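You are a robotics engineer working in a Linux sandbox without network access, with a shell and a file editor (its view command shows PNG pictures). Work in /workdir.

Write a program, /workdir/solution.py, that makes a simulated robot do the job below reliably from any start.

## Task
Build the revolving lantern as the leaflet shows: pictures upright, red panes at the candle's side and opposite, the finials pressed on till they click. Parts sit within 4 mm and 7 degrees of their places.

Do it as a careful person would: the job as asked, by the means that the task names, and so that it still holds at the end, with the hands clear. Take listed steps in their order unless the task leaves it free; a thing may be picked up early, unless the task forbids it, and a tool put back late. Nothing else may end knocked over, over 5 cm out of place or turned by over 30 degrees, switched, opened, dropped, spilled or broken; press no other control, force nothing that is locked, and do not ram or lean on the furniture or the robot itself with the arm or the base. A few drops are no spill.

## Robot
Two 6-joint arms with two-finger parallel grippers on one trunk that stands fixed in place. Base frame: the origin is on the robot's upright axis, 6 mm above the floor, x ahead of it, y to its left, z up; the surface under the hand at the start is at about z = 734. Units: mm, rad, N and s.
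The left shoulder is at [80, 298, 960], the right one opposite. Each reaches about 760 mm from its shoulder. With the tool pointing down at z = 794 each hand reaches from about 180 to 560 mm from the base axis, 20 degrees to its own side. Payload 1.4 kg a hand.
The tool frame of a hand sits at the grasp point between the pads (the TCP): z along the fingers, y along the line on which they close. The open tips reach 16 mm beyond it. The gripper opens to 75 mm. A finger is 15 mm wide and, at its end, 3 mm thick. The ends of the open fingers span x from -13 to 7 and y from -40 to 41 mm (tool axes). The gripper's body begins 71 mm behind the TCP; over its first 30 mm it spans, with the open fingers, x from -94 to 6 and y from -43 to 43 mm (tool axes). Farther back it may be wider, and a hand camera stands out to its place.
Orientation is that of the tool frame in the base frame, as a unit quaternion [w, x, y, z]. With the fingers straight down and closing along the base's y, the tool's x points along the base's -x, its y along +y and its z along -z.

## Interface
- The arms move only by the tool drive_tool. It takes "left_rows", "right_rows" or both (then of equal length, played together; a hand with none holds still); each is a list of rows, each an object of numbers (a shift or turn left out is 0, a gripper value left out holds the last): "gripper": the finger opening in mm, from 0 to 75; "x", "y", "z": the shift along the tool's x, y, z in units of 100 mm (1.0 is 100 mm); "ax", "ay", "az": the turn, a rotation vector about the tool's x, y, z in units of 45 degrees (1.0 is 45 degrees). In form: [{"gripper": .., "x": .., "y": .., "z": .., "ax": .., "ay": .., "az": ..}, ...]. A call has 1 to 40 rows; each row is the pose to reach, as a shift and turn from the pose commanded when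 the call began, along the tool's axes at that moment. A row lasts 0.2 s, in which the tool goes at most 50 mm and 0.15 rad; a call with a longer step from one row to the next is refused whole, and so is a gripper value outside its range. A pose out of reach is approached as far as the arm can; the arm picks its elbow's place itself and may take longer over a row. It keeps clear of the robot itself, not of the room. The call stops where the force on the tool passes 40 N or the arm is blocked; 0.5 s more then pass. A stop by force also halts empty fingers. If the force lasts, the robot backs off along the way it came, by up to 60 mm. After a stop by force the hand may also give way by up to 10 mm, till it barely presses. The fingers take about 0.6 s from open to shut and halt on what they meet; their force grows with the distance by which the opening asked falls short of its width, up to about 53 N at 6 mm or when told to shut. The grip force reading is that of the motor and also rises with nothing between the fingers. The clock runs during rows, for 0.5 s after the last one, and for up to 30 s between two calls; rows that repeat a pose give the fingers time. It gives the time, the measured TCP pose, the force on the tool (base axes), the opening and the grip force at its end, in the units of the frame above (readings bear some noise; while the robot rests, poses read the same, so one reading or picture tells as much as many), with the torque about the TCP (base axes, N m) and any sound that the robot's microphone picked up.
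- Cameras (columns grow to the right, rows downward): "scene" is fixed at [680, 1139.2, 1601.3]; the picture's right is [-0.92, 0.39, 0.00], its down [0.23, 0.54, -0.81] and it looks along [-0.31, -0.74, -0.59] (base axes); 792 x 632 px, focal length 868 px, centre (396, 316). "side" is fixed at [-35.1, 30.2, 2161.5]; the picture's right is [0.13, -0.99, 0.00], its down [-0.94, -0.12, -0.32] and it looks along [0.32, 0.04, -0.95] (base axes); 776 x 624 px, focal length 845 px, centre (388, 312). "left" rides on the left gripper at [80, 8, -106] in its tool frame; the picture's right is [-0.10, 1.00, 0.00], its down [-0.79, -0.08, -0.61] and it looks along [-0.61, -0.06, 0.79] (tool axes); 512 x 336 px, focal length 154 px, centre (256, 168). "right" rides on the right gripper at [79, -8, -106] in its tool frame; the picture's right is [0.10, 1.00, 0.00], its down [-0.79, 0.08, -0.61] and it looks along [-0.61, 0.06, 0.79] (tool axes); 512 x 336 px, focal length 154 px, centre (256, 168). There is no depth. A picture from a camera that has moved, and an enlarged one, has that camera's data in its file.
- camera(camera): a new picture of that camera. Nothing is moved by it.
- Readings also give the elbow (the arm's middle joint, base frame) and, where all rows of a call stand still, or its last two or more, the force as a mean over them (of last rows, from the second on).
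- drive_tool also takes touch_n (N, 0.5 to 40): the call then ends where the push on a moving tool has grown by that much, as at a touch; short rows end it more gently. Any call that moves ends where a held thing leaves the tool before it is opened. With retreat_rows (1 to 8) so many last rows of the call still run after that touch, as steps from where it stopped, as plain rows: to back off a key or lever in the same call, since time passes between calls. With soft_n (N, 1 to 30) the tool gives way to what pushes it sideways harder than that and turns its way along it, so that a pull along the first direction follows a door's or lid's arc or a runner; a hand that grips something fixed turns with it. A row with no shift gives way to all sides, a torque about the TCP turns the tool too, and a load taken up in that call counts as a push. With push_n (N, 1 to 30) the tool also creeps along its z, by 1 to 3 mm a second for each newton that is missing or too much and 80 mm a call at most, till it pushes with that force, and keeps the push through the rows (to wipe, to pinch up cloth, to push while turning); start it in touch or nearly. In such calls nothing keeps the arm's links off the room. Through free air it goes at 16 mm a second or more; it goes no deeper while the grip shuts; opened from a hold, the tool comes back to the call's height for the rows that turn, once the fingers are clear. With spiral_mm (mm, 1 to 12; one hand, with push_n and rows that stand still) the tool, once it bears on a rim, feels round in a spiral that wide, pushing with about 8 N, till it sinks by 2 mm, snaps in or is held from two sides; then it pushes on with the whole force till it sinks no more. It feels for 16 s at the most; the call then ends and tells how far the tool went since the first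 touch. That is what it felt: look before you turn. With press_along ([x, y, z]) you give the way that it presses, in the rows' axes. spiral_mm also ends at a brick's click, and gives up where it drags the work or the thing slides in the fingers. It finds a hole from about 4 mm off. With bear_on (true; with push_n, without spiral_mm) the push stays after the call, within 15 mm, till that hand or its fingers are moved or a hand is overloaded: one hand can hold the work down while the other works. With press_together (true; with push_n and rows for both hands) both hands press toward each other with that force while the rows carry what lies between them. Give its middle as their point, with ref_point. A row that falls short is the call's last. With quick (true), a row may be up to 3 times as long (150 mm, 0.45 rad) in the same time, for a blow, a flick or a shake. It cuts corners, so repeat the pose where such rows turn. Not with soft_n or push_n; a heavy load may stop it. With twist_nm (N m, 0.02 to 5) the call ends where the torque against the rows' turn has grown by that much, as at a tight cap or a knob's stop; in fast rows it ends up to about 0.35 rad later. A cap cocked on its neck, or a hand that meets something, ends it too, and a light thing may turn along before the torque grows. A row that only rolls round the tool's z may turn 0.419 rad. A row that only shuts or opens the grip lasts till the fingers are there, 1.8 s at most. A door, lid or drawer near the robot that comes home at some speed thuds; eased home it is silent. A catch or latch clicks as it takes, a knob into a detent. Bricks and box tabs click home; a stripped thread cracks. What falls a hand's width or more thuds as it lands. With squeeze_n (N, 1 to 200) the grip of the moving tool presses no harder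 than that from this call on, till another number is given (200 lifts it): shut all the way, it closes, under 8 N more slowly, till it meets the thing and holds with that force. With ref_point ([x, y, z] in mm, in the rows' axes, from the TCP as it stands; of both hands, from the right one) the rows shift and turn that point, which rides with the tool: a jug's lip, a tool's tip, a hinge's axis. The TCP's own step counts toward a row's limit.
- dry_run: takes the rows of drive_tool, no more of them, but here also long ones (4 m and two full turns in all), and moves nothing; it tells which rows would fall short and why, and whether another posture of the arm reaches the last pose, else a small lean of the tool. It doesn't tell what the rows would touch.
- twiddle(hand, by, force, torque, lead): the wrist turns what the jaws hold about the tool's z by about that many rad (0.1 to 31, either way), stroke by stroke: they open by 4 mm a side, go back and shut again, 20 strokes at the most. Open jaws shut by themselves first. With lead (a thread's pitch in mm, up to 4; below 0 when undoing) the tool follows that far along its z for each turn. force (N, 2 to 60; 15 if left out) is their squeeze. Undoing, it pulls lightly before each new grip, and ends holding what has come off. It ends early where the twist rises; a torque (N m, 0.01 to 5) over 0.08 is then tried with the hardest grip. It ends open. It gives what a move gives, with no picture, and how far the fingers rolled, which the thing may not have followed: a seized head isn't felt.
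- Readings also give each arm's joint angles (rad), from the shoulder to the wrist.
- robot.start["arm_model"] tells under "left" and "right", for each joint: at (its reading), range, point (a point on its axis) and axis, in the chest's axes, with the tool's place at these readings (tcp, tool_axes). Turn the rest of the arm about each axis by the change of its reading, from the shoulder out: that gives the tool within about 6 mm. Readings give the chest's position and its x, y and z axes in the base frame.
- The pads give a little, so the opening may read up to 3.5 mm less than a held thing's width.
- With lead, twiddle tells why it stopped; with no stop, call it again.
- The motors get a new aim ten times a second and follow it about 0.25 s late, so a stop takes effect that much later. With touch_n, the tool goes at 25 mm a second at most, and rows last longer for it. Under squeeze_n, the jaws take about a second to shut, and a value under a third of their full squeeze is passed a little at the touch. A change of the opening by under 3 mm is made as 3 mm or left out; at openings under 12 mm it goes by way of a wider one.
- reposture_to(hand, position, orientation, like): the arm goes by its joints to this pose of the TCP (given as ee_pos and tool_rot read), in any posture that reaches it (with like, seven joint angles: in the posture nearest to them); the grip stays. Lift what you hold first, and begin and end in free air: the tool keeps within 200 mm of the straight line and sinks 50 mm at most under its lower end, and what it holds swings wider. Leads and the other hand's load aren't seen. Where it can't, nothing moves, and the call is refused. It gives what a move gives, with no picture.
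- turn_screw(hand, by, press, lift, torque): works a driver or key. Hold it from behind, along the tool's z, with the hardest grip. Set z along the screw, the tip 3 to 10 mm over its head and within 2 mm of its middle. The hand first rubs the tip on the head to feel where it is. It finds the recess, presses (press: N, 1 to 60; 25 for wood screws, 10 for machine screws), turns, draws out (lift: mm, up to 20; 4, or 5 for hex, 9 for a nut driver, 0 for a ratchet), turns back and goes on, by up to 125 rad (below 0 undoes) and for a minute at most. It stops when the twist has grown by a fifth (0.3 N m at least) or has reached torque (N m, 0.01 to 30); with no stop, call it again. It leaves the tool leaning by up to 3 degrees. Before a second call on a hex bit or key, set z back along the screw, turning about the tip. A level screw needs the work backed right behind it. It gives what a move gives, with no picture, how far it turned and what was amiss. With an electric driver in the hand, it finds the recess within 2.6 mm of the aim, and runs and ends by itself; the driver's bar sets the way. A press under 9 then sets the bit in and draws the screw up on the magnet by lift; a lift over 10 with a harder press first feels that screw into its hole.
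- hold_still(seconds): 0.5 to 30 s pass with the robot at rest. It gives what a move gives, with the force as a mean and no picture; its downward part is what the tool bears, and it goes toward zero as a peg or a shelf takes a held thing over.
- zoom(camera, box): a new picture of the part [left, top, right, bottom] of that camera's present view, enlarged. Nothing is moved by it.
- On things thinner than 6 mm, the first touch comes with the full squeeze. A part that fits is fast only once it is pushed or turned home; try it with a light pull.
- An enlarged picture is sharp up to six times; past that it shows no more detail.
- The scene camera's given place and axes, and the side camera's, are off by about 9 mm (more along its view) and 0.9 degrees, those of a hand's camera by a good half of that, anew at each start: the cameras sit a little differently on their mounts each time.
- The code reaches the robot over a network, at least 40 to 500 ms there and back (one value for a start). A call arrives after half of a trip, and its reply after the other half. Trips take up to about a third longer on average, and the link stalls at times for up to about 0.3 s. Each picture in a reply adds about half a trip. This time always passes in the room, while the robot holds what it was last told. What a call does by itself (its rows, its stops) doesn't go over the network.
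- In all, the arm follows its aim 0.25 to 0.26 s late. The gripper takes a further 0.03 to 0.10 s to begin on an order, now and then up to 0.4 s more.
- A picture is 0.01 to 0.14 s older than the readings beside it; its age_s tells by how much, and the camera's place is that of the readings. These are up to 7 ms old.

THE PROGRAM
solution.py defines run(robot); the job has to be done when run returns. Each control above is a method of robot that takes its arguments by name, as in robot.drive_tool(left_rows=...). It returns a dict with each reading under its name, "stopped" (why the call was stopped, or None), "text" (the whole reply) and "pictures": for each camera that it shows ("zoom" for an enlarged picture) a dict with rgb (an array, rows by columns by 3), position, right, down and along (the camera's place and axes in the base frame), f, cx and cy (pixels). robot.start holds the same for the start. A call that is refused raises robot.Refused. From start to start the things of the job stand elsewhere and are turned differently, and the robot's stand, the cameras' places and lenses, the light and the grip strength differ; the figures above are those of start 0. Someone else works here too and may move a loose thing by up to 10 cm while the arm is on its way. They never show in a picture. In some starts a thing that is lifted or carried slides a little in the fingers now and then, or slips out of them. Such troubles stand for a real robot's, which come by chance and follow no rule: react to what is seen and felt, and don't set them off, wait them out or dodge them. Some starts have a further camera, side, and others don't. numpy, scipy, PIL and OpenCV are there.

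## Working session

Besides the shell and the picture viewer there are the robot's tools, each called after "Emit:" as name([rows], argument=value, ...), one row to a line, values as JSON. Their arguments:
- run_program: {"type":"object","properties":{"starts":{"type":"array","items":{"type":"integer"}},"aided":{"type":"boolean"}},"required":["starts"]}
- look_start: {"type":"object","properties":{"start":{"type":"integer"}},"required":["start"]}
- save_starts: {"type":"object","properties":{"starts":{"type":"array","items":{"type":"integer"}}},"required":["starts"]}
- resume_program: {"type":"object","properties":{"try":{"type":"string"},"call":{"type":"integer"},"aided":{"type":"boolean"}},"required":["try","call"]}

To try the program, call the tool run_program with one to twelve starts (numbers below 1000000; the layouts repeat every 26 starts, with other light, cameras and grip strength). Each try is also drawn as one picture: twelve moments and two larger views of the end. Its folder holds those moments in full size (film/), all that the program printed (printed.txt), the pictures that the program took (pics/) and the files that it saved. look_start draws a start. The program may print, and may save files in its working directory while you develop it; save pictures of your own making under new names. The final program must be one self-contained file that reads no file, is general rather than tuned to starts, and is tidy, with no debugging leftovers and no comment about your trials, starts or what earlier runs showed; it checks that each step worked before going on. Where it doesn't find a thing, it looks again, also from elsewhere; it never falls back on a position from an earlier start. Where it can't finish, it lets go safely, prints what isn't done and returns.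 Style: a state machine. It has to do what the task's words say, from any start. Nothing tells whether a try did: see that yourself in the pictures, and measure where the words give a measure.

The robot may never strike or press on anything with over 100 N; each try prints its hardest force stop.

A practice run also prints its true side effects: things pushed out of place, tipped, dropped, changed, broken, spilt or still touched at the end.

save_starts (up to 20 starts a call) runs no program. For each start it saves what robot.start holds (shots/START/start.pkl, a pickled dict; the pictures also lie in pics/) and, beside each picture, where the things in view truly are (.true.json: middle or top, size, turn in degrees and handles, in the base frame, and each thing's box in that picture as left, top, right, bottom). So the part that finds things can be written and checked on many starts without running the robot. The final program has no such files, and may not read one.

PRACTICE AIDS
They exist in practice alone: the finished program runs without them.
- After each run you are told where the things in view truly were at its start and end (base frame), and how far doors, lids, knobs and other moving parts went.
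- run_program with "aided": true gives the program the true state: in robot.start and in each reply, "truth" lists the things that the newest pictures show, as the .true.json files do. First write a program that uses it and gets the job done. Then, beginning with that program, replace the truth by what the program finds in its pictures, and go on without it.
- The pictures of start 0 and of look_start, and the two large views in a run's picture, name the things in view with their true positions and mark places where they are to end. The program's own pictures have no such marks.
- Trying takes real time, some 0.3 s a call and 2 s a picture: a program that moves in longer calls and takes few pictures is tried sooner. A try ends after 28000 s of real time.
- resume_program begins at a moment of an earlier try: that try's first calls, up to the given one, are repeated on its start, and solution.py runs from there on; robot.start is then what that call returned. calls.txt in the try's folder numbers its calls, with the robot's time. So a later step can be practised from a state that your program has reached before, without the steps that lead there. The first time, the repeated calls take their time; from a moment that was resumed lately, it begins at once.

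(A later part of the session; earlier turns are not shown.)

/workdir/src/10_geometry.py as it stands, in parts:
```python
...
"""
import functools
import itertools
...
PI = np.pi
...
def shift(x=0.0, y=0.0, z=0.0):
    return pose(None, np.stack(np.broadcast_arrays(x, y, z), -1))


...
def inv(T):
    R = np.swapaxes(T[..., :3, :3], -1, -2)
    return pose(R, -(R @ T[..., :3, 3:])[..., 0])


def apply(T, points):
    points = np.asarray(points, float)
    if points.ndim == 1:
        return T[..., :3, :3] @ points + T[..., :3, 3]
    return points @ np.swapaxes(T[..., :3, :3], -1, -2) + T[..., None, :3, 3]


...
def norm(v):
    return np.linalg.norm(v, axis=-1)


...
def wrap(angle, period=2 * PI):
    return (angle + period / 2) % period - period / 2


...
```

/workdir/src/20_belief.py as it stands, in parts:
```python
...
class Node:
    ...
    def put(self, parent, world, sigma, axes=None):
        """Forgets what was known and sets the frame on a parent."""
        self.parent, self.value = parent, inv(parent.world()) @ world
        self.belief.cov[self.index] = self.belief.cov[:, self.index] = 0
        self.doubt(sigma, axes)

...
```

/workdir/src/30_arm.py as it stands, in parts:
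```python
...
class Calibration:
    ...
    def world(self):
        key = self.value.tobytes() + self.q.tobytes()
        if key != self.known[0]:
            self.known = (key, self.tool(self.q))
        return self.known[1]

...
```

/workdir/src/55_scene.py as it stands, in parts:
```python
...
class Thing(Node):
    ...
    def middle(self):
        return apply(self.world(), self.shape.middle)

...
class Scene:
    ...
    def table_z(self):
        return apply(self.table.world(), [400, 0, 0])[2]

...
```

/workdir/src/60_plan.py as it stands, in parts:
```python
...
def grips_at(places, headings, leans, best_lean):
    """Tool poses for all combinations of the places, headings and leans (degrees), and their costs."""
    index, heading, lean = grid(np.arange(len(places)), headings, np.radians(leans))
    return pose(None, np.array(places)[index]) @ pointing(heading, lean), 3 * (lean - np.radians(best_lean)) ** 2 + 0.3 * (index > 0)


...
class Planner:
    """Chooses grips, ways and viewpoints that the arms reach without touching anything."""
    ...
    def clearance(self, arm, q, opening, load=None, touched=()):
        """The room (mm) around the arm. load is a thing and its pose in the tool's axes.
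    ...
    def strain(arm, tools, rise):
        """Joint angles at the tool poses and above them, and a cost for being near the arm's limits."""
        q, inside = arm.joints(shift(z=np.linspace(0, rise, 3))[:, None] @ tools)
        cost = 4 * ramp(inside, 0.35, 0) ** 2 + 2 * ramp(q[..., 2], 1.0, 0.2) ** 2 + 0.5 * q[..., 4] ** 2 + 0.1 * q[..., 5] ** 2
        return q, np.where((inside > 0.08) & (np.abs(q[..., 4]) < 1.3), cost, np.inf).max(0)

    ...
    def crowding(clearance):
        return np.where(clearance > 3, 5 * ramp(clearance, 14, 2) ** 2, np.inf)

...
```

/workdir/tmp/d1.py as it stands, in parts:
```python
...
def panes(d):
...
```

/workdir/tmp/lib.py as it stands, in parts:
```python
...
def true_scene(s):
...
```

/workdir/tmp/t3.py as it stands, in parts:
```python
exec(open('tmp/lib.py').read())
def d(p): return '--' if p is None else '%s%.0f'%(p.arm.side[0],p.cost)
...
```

```bash
cd /workdir && sed -i 's/^import functools$/import contextlib\nimport dataclasses\nimport functools/' src/10_geometry.py
cat > tmp/par.sh <<'E'
#!/bin/bash
# par.sh script a b : runs script on starts a..b in two halves
export OMP_NUM_THREADS=1; m=$(( ($2+$3)/2 ))
python3 $1 $(seq $2 $m) > tmp/o1.txt 2>&1 & python3 $1 $(seq $((m+1)) $3) > tmp/o2.txt 2>&1; wait; cat tmp/o1.txt tmp/o2.txt | cut -c1-230
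E
chmod +x tmp/par.sh; bash tmp/par.sh tmp/t3.py 0 25
```

```text
0 base l1 can l3 spi l0 whe l0 post r4 r1 r1 r0 pane l2 l3 l3 l4 frame l0 fin -- -- -- 1s
1 base l0 can r0 spi l0 whe l0 post l1 l1 r1 r1 pane l3 -- -- -- frame l0 fin -- -- -- 1s
2 base l0 can l0 spi l0 whe r0 post l1 r1 r1 r0 pane l3 l4 l5 -- frame l0 fin l1 -- -- 1s
3 base l0 can r0 spi l0 whe l0 post r1 r1 r0 r0 pane l2 l4 l6 -- frame l0 fin -- -- -- 1s
4 base l0 can r0 spi r0 whe l0 post r0 r0 r0 r0 pane l3 l5 -- -- frame l0 fin r1 -- r0 1s
5 base l0 can l0 spi r0 whe l1 post r1 r0 r0 r2 pane -- -- -- -- frame l0 fin -- -- -- 1s
6 base l0 can r0 spi r0 whe l0 post r1 r1 r0 r0 pane -- -- -- -- frame l0 fin -- -- r0 1s
7 base l1 can r0 spi l0 whe l0 post l1 r1 r1 r1 pane l3 l4 -- -- frame l0 fin -- -- r7 1s
8 base l0 can l0 spi l0 whe l0 post l0 l1 r1 r1 pane l2 l4 l4 l7 frame l0 fin -- -- -- 1s
9 base l0 can l1 spi -- whe r3 post r1 r1 r0 r0 pane l3 l3 l4 -- frame l0 fin -- -- -- 1s
10 base l0 can -- spi r3 whe l0 post r1 r0 r0 r0 pane l2 l3 l4 -- frame l0 fin -- -- -- 2s
11 base l0 can -- spi l0 whe l0 post r1 r0 r4 r0 pane l2 l4 -- -- frame l0 fin -- -- -- 3s
12 base l0 can r0 spi r0 whe r0 post r1 r0 r0 r1 pane l5 l3 l3 l4 frame l0 fin r0 -- r1 1s
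13 base l0 can r0 spi l0 whe r1 post r1 r0 r0 r0 pane l3 l4 l7 -- frame l0 fin -- -- -- 1s
14 base l0 can -- spi r1 whe l0 post r1 r0 r0 r0 pane l2 l4 -- -- frame l0 fin -- -- r1 2s
15 base l0 can -- spi r1 whe l0 post r1 r1 r1 r1 pane -- l3 l5 -- frame l0 fin -- -- -- 2s
16 base l0 can r0 spi l0 whe l0 post r0 r1 r0 r0 pane l5 l3 l3 l4 frame l0 fin -- r0 r3 1s
17 base l0 can r0 spi r0 whe l0 post r1 r0 r0 r4 pane -- -- -- -- frame l0 fin -- r1 -- 1s
18 base l0 can r4 spi -- whe l0 post l1 -- r1 r2 pane l4 -- l3 l4 frame l0 fin -- -- -- 2s
19 base l0 can -- spi r0 whe l0 post r1 r0 r0 r0 pane -- l4 l6 -- frame l0 fin -- r1 l2 2s
20 base l0 can r1 spi l0 whe l0 post r1 -- r0 r0 pane -- -- -- -- frame l0 fin -- -- r5 1s
21 base r0 can r0 spi r0 whe r0 post r1 r0 r0 r0 pane l3 l3 l7 -- frame l0 fin -- r1 r5 1s
22 base l0 can r0 spi l0 whe l0 post r1 -- r1 -- pane l3 -- l5 -- frame l0 fin -- -- -- 1s
23 base l0 can -- spi l4 whe r0 post l1 r1 r1 r0 pane l3 l6 -- -- frame l0 fin -- r4 -- 2s
24 base r0 can r0 spi r0 whe r0 post r1 r0 r0 r0 pane l5 -- -- -- frame l0 fin -- r1 r1 1s
25 base -- can r0 spi l0 whe l0 post r1 r0 r0 r0 pane -- -- -- -- frame l0 fin -- r1 -- 1s
```

```bash
cd /workdir && cat > tmp/t4.py <<'E'
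exec(open('tmp/lib.py').read())
for s in map(int,sys.argv[1:]):
    S=true_scene(s); P=Planner(S); a=S.arms[0]; W=S.pane_rack.world(); o=[]
    S.base.put(S.table,shift(365,-5,S.table_z()),np.ones(6)*.01)
    for dl in (0,8,16,24):
        g=np.concatenate([grips_at([[x*30,-54,28]],[h+e*np.radians(dl) for e in(-1,1)],range(35,56,5),45)[0] for x,h in((-1,0),(1,PI))])
        q,c=P.strain(a,W@g,30); o.append('%4.1f'%c.min())
        if dl==0:
            r=P.clearance(a,q,32,touched=[S.pane_rack,S.panes[0]]).min(0); o.append('(%3.0f)'%np.where(np.isfinite(c),r,-99).max())
    o.append('| pane')
    for p in S.panes:
        g=np.concatenate([grips_at([[x*k,0,112] for k in(0,25,42)],[h],range(-30,91,5),45)[0] for x,h in((-1,0),(1,PI))])
        q,c=P.strain(a,p.world()@g,45); c+=P.crowding(P.clearance(a,q,22,touched=[p]).min(0)); o.append('%4.1f'%c.min()); p.lost=True
    d=W[:2,3]-[60,300]
    print(s,'dist %.0f off %.0f'%(norm(d),np.degrees(wrap(np.arctan2(d[1],d[0])-np.arctan2(W[1,1],W[0,1])))),'rail',' '.join(o),'frame in rack',apply(inv(W),S.frame.middle())[:2].round(),flush=True)
E
bash tmp/par.sh tmp/t4.py 0 25
```

```text
0 dist 452 off 24 rail  0.3 (-10)  0.3  0.2  0.2 | pane  0.1  0.1  0.3  0.6 frame in rack [  -6. -172.]
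1 dist 453 off -4 rail  0.5 (-10)  0.4  0.4  0.3 | pane  0.2  0.2  2.9  inf frame in rack [ -33. -192.]
2 dist 444 off 8 rail  0.5 (-10)  0.4  0.3  0.3 | pane  0.2  0.2  1.7  inf frame in rack [  60. -170.]
3 dist 575 off 36 rail  0.2 (-10)  0.2  0.1  0.1 | pane  0.2  0.3  0.7  0.8 frame in rack [  60. -200.]
4 dist 512 off 8 rail  0.5 (-10)  0.4  0.3  0.3 | pane  0.3  1.0  inf  inf frame in rack [  76. -194.]
5 dist 602 off -10 rail  inf (-99)  1.4  0.6  0.4 | pane  inf  inf  inf  inf frame in rack [ -38. -212.]
6 dist 603 off 13 rail  inf (-99)  0.9  0.5  0.3 | pane  inf  inf  inf  inf frame in rack [  35. -208.]
7 dist 441 off 5 rail  0.5 (-10)  0.4  0.4  0.3 | pane  0.2  0.2  1.5  inf frame in rack [ 117. -181.]
8 dist 445 off 14 rail  0.4 (-10)  0.4  0.3  0.2 | pane  0.1  0.2  0.8  2.0 frame in rack [ -26. -195.]
9 dist 437 off 10 rail  0.5 (-10)  0.4  0.3  0.3 | pane  0.2  0.2  0.9  2.0 frame in rack [  69. -192.]
10 dist 558 off 41 rail  0.2 (-10)  0.1  0.1  0.1 | pane  0.1  0.2  0.5  0.6 frame in rack [ 138. -184.]
11 dist 557 off 20 rail  0.4 (-10)  0.3  0.2  0.2 | pane  0.4  0.9  inf  inf frame in rack [  54. -230.]
12 dist 542 off 44 rail  0.2 (-10)  0.1  0.1  0.0 | pane  0.1  0.1  0.3  0.4 frame in rack [ 150. -152.]
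13 dist 504 off 18 rail  0.4 (-10)  0.3  0.3  0.2 | pane  0.2  0.4  2.8  inf frame in rack [ -30. -185.]
14 dist 468 off -8 rail  0.5 (-10)  0.4  0.3  0.3 | pane  0.2  0.3  6.8  inf frame in rack [  -8. -198.]
15 dist 457 off 8 rail  0.5 (-10)  0.4  0.3  0.3 | pane  0.2  0.2  1.9  inf frame in rack [  12. -209.]
16 dist 437 off 20 rail  0.4 (-10)  0.3  0.3  0.2 | pane  0.1  0.1  0.3  0.5 frame in rack [  51. -187.]
17 dist 680 off -4 rail  inf (-99)  inf  inf  inf | pane  inf  inf  inf  inf frame in rack [ -98. -226.]
18 dist 382 off -1 rail  1.4 (-14)  0.5  0.4  0.4 | pane  0.2  0.2  0.2  0.4 frame in rack [267.  17.]
19 dist 609 off 43 rail  0.2 (-10)  0.1  0.1  0.0 | pane  0.2  0.3  0.6  0.7 frame in rack [  92. -191.]
20 dist 590 off 21 rail  0.6 (-10)  0.4  0.2  0.2 | pane  0.9  1.8  inf  inf frame in rack [ 111. -225.]
21 dist 486 off -13 rail  0.4 (-10)  0.4  0.3  0.2 | pane  0.1  0.3  4.2  inf frame in rack [  43. -246.]
22 dist 466 off -13 rail  0.4 (-10)  0.4  0.3  0.2 | pane  0.1  0.2  1.8  inf frame in rack [-127. -159.]
23 dist 494 off -2 rail  0.6 (-10)  0.4  0.4  0.3 | pane  0.2  0.7  inf  inf frame in rack [  -3. -195.]
24 dist 538 off 7 rail  0.5 (-10)  0.4  0.3  0.3 | pane  0.6  3.9  inf  inf frame in rack [  10. -180.]
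25 dist 619 off 5 rail  inf (-99)  inf  2.9  0.7 | pane  inf  inf  inf  inf frame in rack [  -1. -232.]
```

```bash
cd /workdir && wc -l src/*.py && ls tmp runs
```

```text
  121 src/10_geometry.py
   68 src/20_belief.py
  276 src/30_arm.py
  120 src/40_shape.py
  128 src/45_parts.py
  226 src/50_view.py
  188 src/55_scene.py
  218 src/60_plan.py
   59 src/kin.py
  108 src/vis0.py
 1512 total
runs:
003_start0
004_start0
005_start14
005_start20
005_start5
006_start20
007_start20
008_start12
008_start21
009_start12
010_start3
010_start5

tmp:
a.png
b.png
c1.py
c2.py
c3.py
c4.py
c5.py
c6.py
cal.pkl
cal2.pkl
d1.py
d2.py
d3.py
d4.py
d5.py
dim.py
e1.py
e2.py
e3.py
e4.py
e5.py
e6.py
e7.py
f1.py
f2.py
f3.py
lib.py
lin.pkl
mont.py
mounts.pkl
o1.py
o1.txt
o2.py
o2.txt
ov.py
par.sh
rect14.png
rect20.png
rect5.png
t1.py
t2.py
t3.py
t4.py
v1.py
v2.py
v3.py
```

```bash
cd /workdir && cat src/10_geometry.py src/20_belief.py src/30_arm.py
```

```text
"""Builds the revolving lantern.

Units are mm, rad, N and s. Poses are 4x4 matrices; most helpers also take stacks of them.

One Kalman filter holds the arms' calibration, the cameras' mounts and the pose of every thing.
It is fed by fitting the edges of the parts' models to enlarged pictures. While one hand fits a
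part, the other hand's camera watches from the side. The job itself is the state machine in Job.
"""
import contextlib
import dataclasses
import functools
import itertools

import cv2
import numpy as np
from scipy.sparse.csgraph import dijkstra
from scipy.spatial import ConvexHull
from scipy.spatial.transform import Rotation

PI = np.pi
UP = np.array([0.0, 0.0, 1.0])


class Trouble(Exception):
    """A step did not work."""


# ---------------------------------------------------------------- geometry

def pose(rotation=None, place=(0, 0, 0)):
    rotation = np.eye(3) if rotation is None else rotation
    place = np.asarray(place, float)
    T = np.zeros(np.broadcast_shapes(rotation.shape[:-2], place.shape[:-1]) + (4, 4))
    T[..., :3, :3], T[..., :3, 3], T[..., 3, 3] = rotation, place, 1
    return T


def shift(x=0.0, y=0.0, z=0.0):
    return pose(None, np.stack(np.broadcast_arrays(x, y, z), -1))


def turn(axis, angle):
    """A turn about the axis 'x', 'y' or 'z'."""
    k = "xyz".index(axis)
    i, j = (k + 1) % 3, (k + 2) % 3
    T = np.zeros(np.shape(angle) + (4, 4))
    T[..., k, k] = T[..., 3, 3] = 1
    T[..., i, i] = T[..., j, j] = np.cos(angle)
    T[..., j, i] = np.sin(angle)
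    T[..., i, j] = -T[..., j, i]
    return T


def inv(T):
    R = np.swapaxes(T[..., :3, :3], -1, -2)
    return pose(R, -(R @ T[..., :3, 3:])[..., 0])


def apply(T, points):
    points = np.asarray(points, float)
    if points.ndim == 1:
        return T[..., :3, :3] @ points + T[..., :3, 3]
    return points @ np.swapaxes(T[..., :3, :3], -1, -2) + T[..., None, :3, 3]


def moved(T, balls):
    centres = apply(T, balls[:, :3])
    return np.concatenate([centres, np.broadcast_to(balls[:, 3:], centres.shape[:-1] + (1,))], -1)


def from_step(step):
    """The pose for a shift and a rotation vector."""
    step = np.array(step, float)
    return pose(Rotation.from_rotvec(step[..., 3:]).as_matrix(), step[..., :3])


def to_step(T):
    return np.concatenate([T[..., :3, 3], Rotation.from_matrix(T[..., :3, :3]).as_rotvec()], -1)


def adjoint(T):
    """Takes a small step in T's own axes to the same step in the axes that T is given in."""
    R, A = T[:3, :3], np.zeros((6, 6))
    A[:3, :3] = A[3:, 3:] = R
    A[:3, 3:] = np.cross(T[:3, 3], R.T).T
    return A


def between(A, B, fractions):
    """Poses on the straight way from A to B."""
    return A @ from_step(np.multiply.outer(fractions, to_step(inv(A) @ B)))


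def norm(v):
    return np.linalg.norm(v, axis=-1)


def unit(v):
    return v / (norm(v)[..., None] + 1e-12)


def wrap(angle, period=2 * PI):
    return (angle + period / 2) % period - period / 2


def yaw_of(T):
    return np.arctan2(-T[..., 0, 1], T[..., 1, 1])


def tilt_of(T):
    return np.arccos(np.clip(T[..., 2, 2], -1, 1))


def grid(*axes):
    """All combinations of the values, as one flat array for each axis."""
    return [a.ravel() for a in np.meshgrid(*axes, indexing="ij")]


def pointing(heading, lean):
    """The tool with level jaws, its fingers leaning from straight down toward the heading."""
    return turn("z", heading) @ turn("y", PI - np.asarray(lean))


# ---------------------------------------------------------------- what is believed

class Belief:
    """The joint covariance of the errors of all nodes."""

    def __init__(self):
        self.nodes = []
        self.cov = np.zeros((0, 0))

    def add(self, node, sigma):
        n = len(self.cov)
        self.nodes.append(node)
        self.cov = np.pad(self.cov, (0, len(sigma)))
        self.cov[n:, n:] = np.diag(np.square(sigma))
        return slice(n, n + len(sigma))

    def values(self):
        return [node.value for node in self.nodes]

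    def set(self, values, step=None):
        for node, value in zip(self.nodes, values):
            node.value = value if step is None else node.stepped(value, step[node.index])


def spread(mm, rad):
    return np.r_[np.broadcast_to(mm, 3), np.broadcast_to(rad, 3)].astype(float)


class Node:
    """A frame whose pose on its parent is uncertain."""

    def __init__(self, belief, parent, value, sigma):
        self.belief, self.parent, self.value = belief, parent, value
        self.index = belief.add(self, sigma)

    @staticmethod
    def stepped(value, step):
        return value @ from_step(step)

    def world(self):
        return self.value if self.parent is None else self.parent.world() @ self.value

    def motion(self):
        """How each error in the belief moves this frame, as small steps in the base frame."""
        M = np.zeros((6, len(self.belief.cov))) if self.parent is None else self.parent.motion()
        M[:, self.index] = adjoint(self.world())
        return M

    def put(self, parent, world, sigma, axes=None):
        """Forgets what was known and sets the frame on a parent."""
        self.parent, self.value = parent, inv(parent.world()) @ world
        self.belief.cov[self.index] = self.belief.cov[:, self.index] = 0
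        self.doubt(sigma, axes)

    def doubt(self, sigma, axes=None):
        """Adds uncertainty, given in some frame; by default upright axes at the node."""
        world = self.world()
        A = adjoint(inv(world) @ (shift(*world[:3, 3]) if axes is None else axes)) * sigma
        self.belief.cov[self.index, self.index] += A @ A.T

    def fade(self, keep, sigma):
        """Lets a passing error about zero partly give way to a new one."""
        self.value = from_step(to_step(self.value) * keep)
        self.belief.cov[self.index] *= keep
        self.belief.cov[:, self.index] *= keep
        self.belief.cov[self.index, self.index] += np.diag(sigma ** 2) * (1 - keep ** 2)


# ---------------------------------------------------------------- the arms

STIFFNESS = np.array([80.0, 80, 80, 10, 10, 10])      # N m / rad
SAG = np.array([0, 0.8, 0.6, 2.5, 4, 2]) * 1e-3       # rad / N m, beyond the motors
PLAY = np.array([2.2, 0.3, 0, 0, 0.8, 0.7]) * 1e-3    # rad that a link trails its motor
FRICTION = np.array([4.0, 6, 5, 6, 5, 5]) * 1e-3      # rad that a motor trails its aim ...
FRICTION_BY_LOAD = np.array([0, 0.7, 0.5, 2, 2, 2]) * 1e-3    # ... and more for each N m
WOBBLE = spread(0.5, 0.002)                           # what the calibration leaves unexplained

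# Balls (x, y, z, radius) that fill a finger and the camera, in the tool's axes, and the links, in their own.
FINGER_BALLS = np.array([[x, r, z, r] for z, r, back, count in (
    (13, 2, -6, 3), (4, 2.5, -13, 3), (-6, 3.5, -21, 4), (-18, 5, -28, 4), (-33, 8, -38, 4), (-54, 12.5, -82, 5))
    for x in np.linspace(6.5 - r, back, count)])
CAMERA_BALLS = np.array([[90, 0, -120, 23], [60, 0, -122, 12], [35, 0, -120, 11], [10, 0, -118, 11]])
LINK_BALLS = {
    1: np.array([[0, 0, z, 48] for z in (0, 65, 130, 195)]),
    2: np.array([[0, 0, 0, 55], [-50, 0, 40, 48], [-40, 0, 95, 42], [-28, 0, 145, 42], [-15, 0, 200, 42]]),
    3: np.array([[0, 0, 0, 45], [-35, 0, 30, 40], [-55, 0, 74, 40], [0, 0, 74, 42]]),
    6: np.array([[-44, 0, -115, 35], [-44, 0, -140, 36]] + [[x, y, -83, 15] for x in (-8, -32, -56, -80)
                                                           for y in (-30, 0, 30)])}


class Linkage:
    """Joints: azimuth, shoulder, elbow (0 when straight), wrist pitch, wrist yaw, roll."""

    def __init__(self, start, side):
        model, used = start["arm_model"][side], [0, 1, 3, 4, 5, 6]
        chest = pose(Rotation.from_matrix(np.transpose(start["chest axes"])).as_matrix(), start["chest position"])
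        points = apply(chest, np.array(model["point"])[used])
        axes = unit(np.array(model["axis"])[used] @ chest[:3, :3].T)
        self.first_pose = chest @ pose(Rotation.from_matrix(np.transpose(model["tool_axes"])).as_matrix(), model["tcp"])
        wrist = points[4] + axes[4] * ((points[5] - points[4]) @ axes[4])
        self.root = np.r_[points[0, :2], points[1, 2]]
        self.lengths = norm(np.diff([self.root, *points[1:4], wrist], axis=0))
        self.tcp = -apply(inv(self.first_pose), wrist)
        self.first_q = self.joints(self.first_pose)[0]
        own_axes = [F[:3, k] for F, k in zip(self.frames(self.first_q), (2, 1, 1, 1, 0, 2))]
        self.sign = np.sign((own_axes * axes).sum(1))
        self.zero = self.first_q - self.sign * np.array(model["at"])[used]
        self.low, self.high = np.sort(self.zero + self.sign * np.array(model["range"])[used].T, axis=0)
        self.low[2] = 0.15

    def from_reading(self, angles):
        return self.zero + self.sign * np.delete(angles, 2)

    def frames(self, q, stretch=0.0):
        """The frames after each of the six joints, and the tool's."""
        out, upper, fore, hand = self.lengths + stretch
        q = np.moveaxis(q, -1, 0)
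        steps = [shift(*self.root) @ turn("z", q[0]), shift(out) @ turn("y", q[1]),
                 shift(z=upper) @ turn("y", q[2]), shift(z=fore) @ turn("y", q[3]),
                 shift(z=hand) @ turn("x", q[4]), turn("z", q[5]), shift(*self.tcp)]
        return list(itertools.accumulate(steps, np.matmul))

    def tool(self, q):
        return self.frames(q)[-1]

    def joints(self, T, stretch=0.0):
        """The joint angles for tool poses, and whether the links are long enough."""
        out, upper, fore, hand = self.lengths + stretch
        wrist = apply(T, -self.tcp) - self.root
        azimuth = np.arctan2(wrist[..., 1], wrist[..., 0])
        R = turn("z", -azimuth) @ T
        pitch = np.arctan2(R[..., 0, 2], R[..., 2, 2]) % (2 * PI)
        ahead = norm(wrist[..., :2]) - out - hand * np.sin(pitch)
        above = wrist[..., 2] - hand * np.cos(pitch)
        cosine = (ahead ** 2 + above ** 2 - upper ** 2 - fore ** 2) / (2 * upper * fore)
        elbow = np.arccos(np.clip(cosine, -1, 1))
        shoulder = np.arctan2(ahead, above) - np.arctan2(fore * np.sin(elbow), upper + fore * np.cos(elbow))
        q = [azimuth, shoulder, elbow, pitch - shoulder - elbow,
             -np.arcsin(np.clip(R[..., 1, 2], -1, 1)), np.arctan2(R[..., 1, 0], R[..., 1, 1])]
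        return np.stack(q, -1), np.abs(cosine) < 1

    def jacobian(self, q, point=None):
        """The shift of a point on the tool, and the tool's turn, for each joint."""
        frames = self.frames(q)
        point = frames[-1][:3, 3] if point is None else point
        axes = np.array([F[:3, k] for F, k in zip(frames, (2, 1, 1, 1, 0, 2))])
        return np.vstack([np.cross(axes, point - np.array(frames)[:6, :3, 3]).T, axes.T])

    def weight(self, q):
        """Roughly the torques (N m) that the arm's own weight puts on its joints."""
        frames = self.frames(q)
        p = [F[..., :3, 3] for F in frames]
        masses = [(1, 1.2, (p[1] + p[2]) / 2), (2, 1.0, (p[2] + p[3]) / 2),
                  (3, 0.5, apply(frames[4], [-40, 0, 0])), (5, 0.9, apply(frames[5], [15, 0, 79]))]
        torques = [sum(-9.81e-3 * kg * (np.cross(centre - p[j], UP) * frames[j][..., :3, k]).sum(-1)
                       for link, kg, centre in masses if link >= j)
                   for j, k in enumerate((2, 1, 1, 1, 0, 2))]
        return np.stack(torques, -1)


class Calibration:
    """The node that tells where the tool truly is for the motors' angles q."""

    SIGMA = np.r_[spread(2.5, 0.007),                       # the arm's footing
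                  0.002, 0.005, 0.005, 0.04, 0.04, 0.04,    # the joints' zeros
                  1.0, 2.0, 2.0, 1.5,                       # the links' lengths
                  0.4, 0.5]                                 # the sag of arm and wrist

    def __init__(self, belief, linkage):
        self.belief, self.linkage = belief, linkage
        self.value = np.zeros(len(self.SIGMA))
        self.index = belief.add(self, self.SIGMA)
        self.q = linkage.first_q
        self.side_of_play = np.zeros(6)
        self.known = (None, None)

    @staticmethod
    def stepped(value, step):
        return value + step

    def footing(self, value):
        """The zeros' errors turn the tool, but leave its place at the start about as it is read."""
        link = self.linkage
        undo = link.first_pose[:3, 3] - link.tool(link.first_q + value[6:12])[:3, 3]
        return shift(*(link.root + undo)) @ from_step(value[:6]) @ shift(*-link.root)

    def bend(self, q, value):
        sag = SAG * (1 + np.repeat(value[16:18], 3)) * self.linkage.weight(q)
        return value[6:12] + sag - PLAY * self.side_of_play

    def frames(self, q, value=None):
        value = self.value if value is None else value
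        return self.footing(value) @ np.array(self.linkage.frames(q + self.bend(q, value), value[12:16]))

    def tool(self, q, value=None):
        return self.frames(q, value)[-1]

    def joints(self, T):
        q, reached = self.linkage.joints(inv(self.footing(self.value)) @ T, self.value[12:16])
        return q - self.bend(q - self.value[6:12], self.value), reached

    def world(self):
        key = self.value.tobytes() + self.q.tobytes()
        if key != self.known[0]:
            self.known = (key, self.tool(self.q))
        return self.known[1]

    def motion(self):
        M, back = np.zeros((6, len(self.belief.cov))), inv(self.world())
        nudged = np.array([self.tool(self.q, self.value + d) for d in 1e-5 * np.eye(len(self.value))])
        M[:, self.index] = to_step(nudged @ back).T / 1e-5
        return M


class Arm:
    """Drives one arm so that its joints come to rest where they are wanted, in spite of friction."""

    def __init__(self, robot, belief, side):
        self.robot, self.side = robot, side
        self.linkage = Linkage(robot.start, side)
        self.calibration = Calibration(belief, self.linkage)
        self.hand = Node(belief, self.calibration, pose(), WOBBLE)
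        self.told_mount = inv(self.linkage.first_pose) @ camera_pose(robot.start["pictures"][side])
        self.commanded = self.linkage.first_pose
        self.trail = np.zeros((2, 6))       # learnt: extra lead for going backward and forward
        self.opening = robot.start[side + "_opening"]
        self.force = np.zeros(3)
        self.heard = ""
        self.held = None

    @property
    def q(self):
        return self.calibration.q

    def tool(self, q=None):
        return self.hand.world() if q is None else self.calibration.tool(q) @ self.hand.value

    def joints(self, T):
        """The joint angles for true tool poses, and how far (rad) they are inside their limits."""
        q, reached = self.calibration.joints(T @ inv(self.hand.value))
        room = np.minimum(q - self.linkage.low, self.linkage.high - q).min(-1)
        return q, np.where(reached, room, -1.0)

    def body_balls(self, q):
        frames = self.calibration.frames(q)
        parts = [moved(frames[link], balls) for link, balls in LINK_BALLS.items()]
        return np.concatenate(parts + [moved(frames[-1], CAMERA_BALLS)], -2)

    def finger_balls(self, q, opening):
        finger = FINGER_BALLS + [0, opening / 2, 0, 0]
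        return moved(self.tool(q), np.vstack([finger, finger * [1, -1, 1, 1]]))

    def fingers(self):
        """The fingers' shapes and their poses in the tool's axes."""
        return [(shape, shift(y=side * self.opening / 2)) for side, shape in FINGERS.items()]

    def note_pose(self, T, q, sigma):
        """Takes in a read tool pose together with coarser joint angles."""
        near = self.linkage.tool(q)
        error = np.r_[T[:3, 3] - near[:3, 3], to_step(T @ inv(near))[3:]]
        scale = 1 / spread(0.15, 0.0015)
        J = self.linkage.jacobian(q) * scale[:, None]
        q = q + np.linalg.solve(J.T @ J + np.eye(6) / sigma ** 2, J.T @ (error * scale))
        moved, calibration = q - self.q, self.calibration
        calibration.side_of_play = np.clip(calibration.side_of_play + moved / PLAY[0], -1, 1)
        calibration.q = q
        self.hand.fade(0.95 * np.exp(-norm(moved) / 0.5), WOBBLE)

    def note(self, reply):
        w, x, y, z = reply[self.side + "_tool_rot"]
        read = pose(Rotation.from_quat([x, y, z, w]).as_matrix(), reply[self.side + "_ee_pos"])
        self.note_pose(read, self.linkage.from_reading(reply[self.side + "_joint angles"]), 0.0006)
        self.opening = reply[self.side + "_opening"]
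        self.force = np.array(reply.get(self.side + "_mean force", reply[self.side + "_ft_force"]))

    def send(self, aims, opening=None, **options):
        """Plays the motors' aims as rows."""
        targets = self.linkage.tool(np.array(aims))
        for first in range(0, len(targets), 40):
            part = targets[first:first + 40]
            steps = to_step(inv(self.commanded) @ part) / spread(100, PI / 4)
            rows = [dict(zip(("x", "y", "z", "ax", "ay", "az"), map(float, step))) for step in steps]
            if opening is not None:
                rows[0]["gripper"] = float(np.clip(opening, 0, 75))
            reply = self.robot.drive_tool(**{self.side + "_rows": rows}, **options)
            self.note(reply)
            self.heard += reply["text"]
            self.commanded = self.linkage.tool(self.q) if reply["stopped"] else part[-1]
            if reply["stopped"]:
                raise Trouble(reply["stopped"])

    def follow(self, path, opening=None, push=None, free=True, **options):
        """Goes through joint angles, one a row, each aim leading by its joint's friction.

        push is a force (or one for each row) that the tool is to exert. Only moves in free air
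        tell about the friction.
        """
        path = np.array(path)
        begin, at, way, aims = self.q, self.q, np.zeros(6), []
        friction = FRICTION + FRICTION_BY_LOAD * np.abs(self.linkage.weight(path))
        for q, drag in zip(path, friction):
            moves = np.abs(q - at) > 0.0005
            way, at = np.where(moves, np.sign(q - at), way), np.where(moves, q, at)
            aims.append(q + way * drag + self.trail[0] * (1 - way) / 2 + self.trail[1] * (1 + way) / 2)
        if push is not None:
            forces = np.broadcast_to(push, (len(path), 3))
            aims = [aim + f @ self.linkage.jacobian(q)[:3] / 1000 / STIFFNESS for aim, q, f in zip(aims, path, forces)]
        aims = np.clip(aims, self.linkage.low, self.linkage.high)
        self.send(self.spaced(self.linkage.joints(self.commanded)[0], aims, 48, 0.145), opening, **options)
        if free:
            short = np.clip(path[-1] - self.q, -0.008, 0.008)
            tells = (np.abs(self.q - begin) > 0.001) | (short * way > 0.0007)
            self.trail += 0.7 * short * tells * np.array([way < 0, way > 0])

    def spaced(self, begin, corners, mm, rad):
        """Joint angles through the corners, such that no step of the tool exceeds mm or rad."""
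        out = []
        for end in corners:
            for count in itertools.count(1):
                leg = np.linspace(begin, end, count + 1)
                T = self.linkage.tool(leg)
                steps = to_step(inv(T[:-1]) @ T[1:])
                if norm(steps[:, :3]).max() <= mm and norm(steps[:, 3:]).max() <= rad:
                    break
            out += list(leg[1:])
            begin = end
        return out

    def line(self, goal, mm=10.0, rest=0, **options):
        """Moves the tool straight to a true pose, by mm a row."""
        here = self.tool()
        step = to_step(inv(here) @ goal)
        count = int(max(norm(step[:3]) / mm, norm(step[3:]) / 0.1)) + 1
        path, room = self.joints(between(here, goal, np.minimum(np.arange(1, count + rest + 1) / count, 1)))
        if room.min() < -0.05:
            raise Trouble("a pose on the way is out of reach")
        self.follow(path, **options)


def camera_pose(picture):
    axes = np.transpose([picture["right"], picture["down"], picture["along"]])
    return pose(Rotation.from_matrix(axes).as_matrix(), picture["position"])
```

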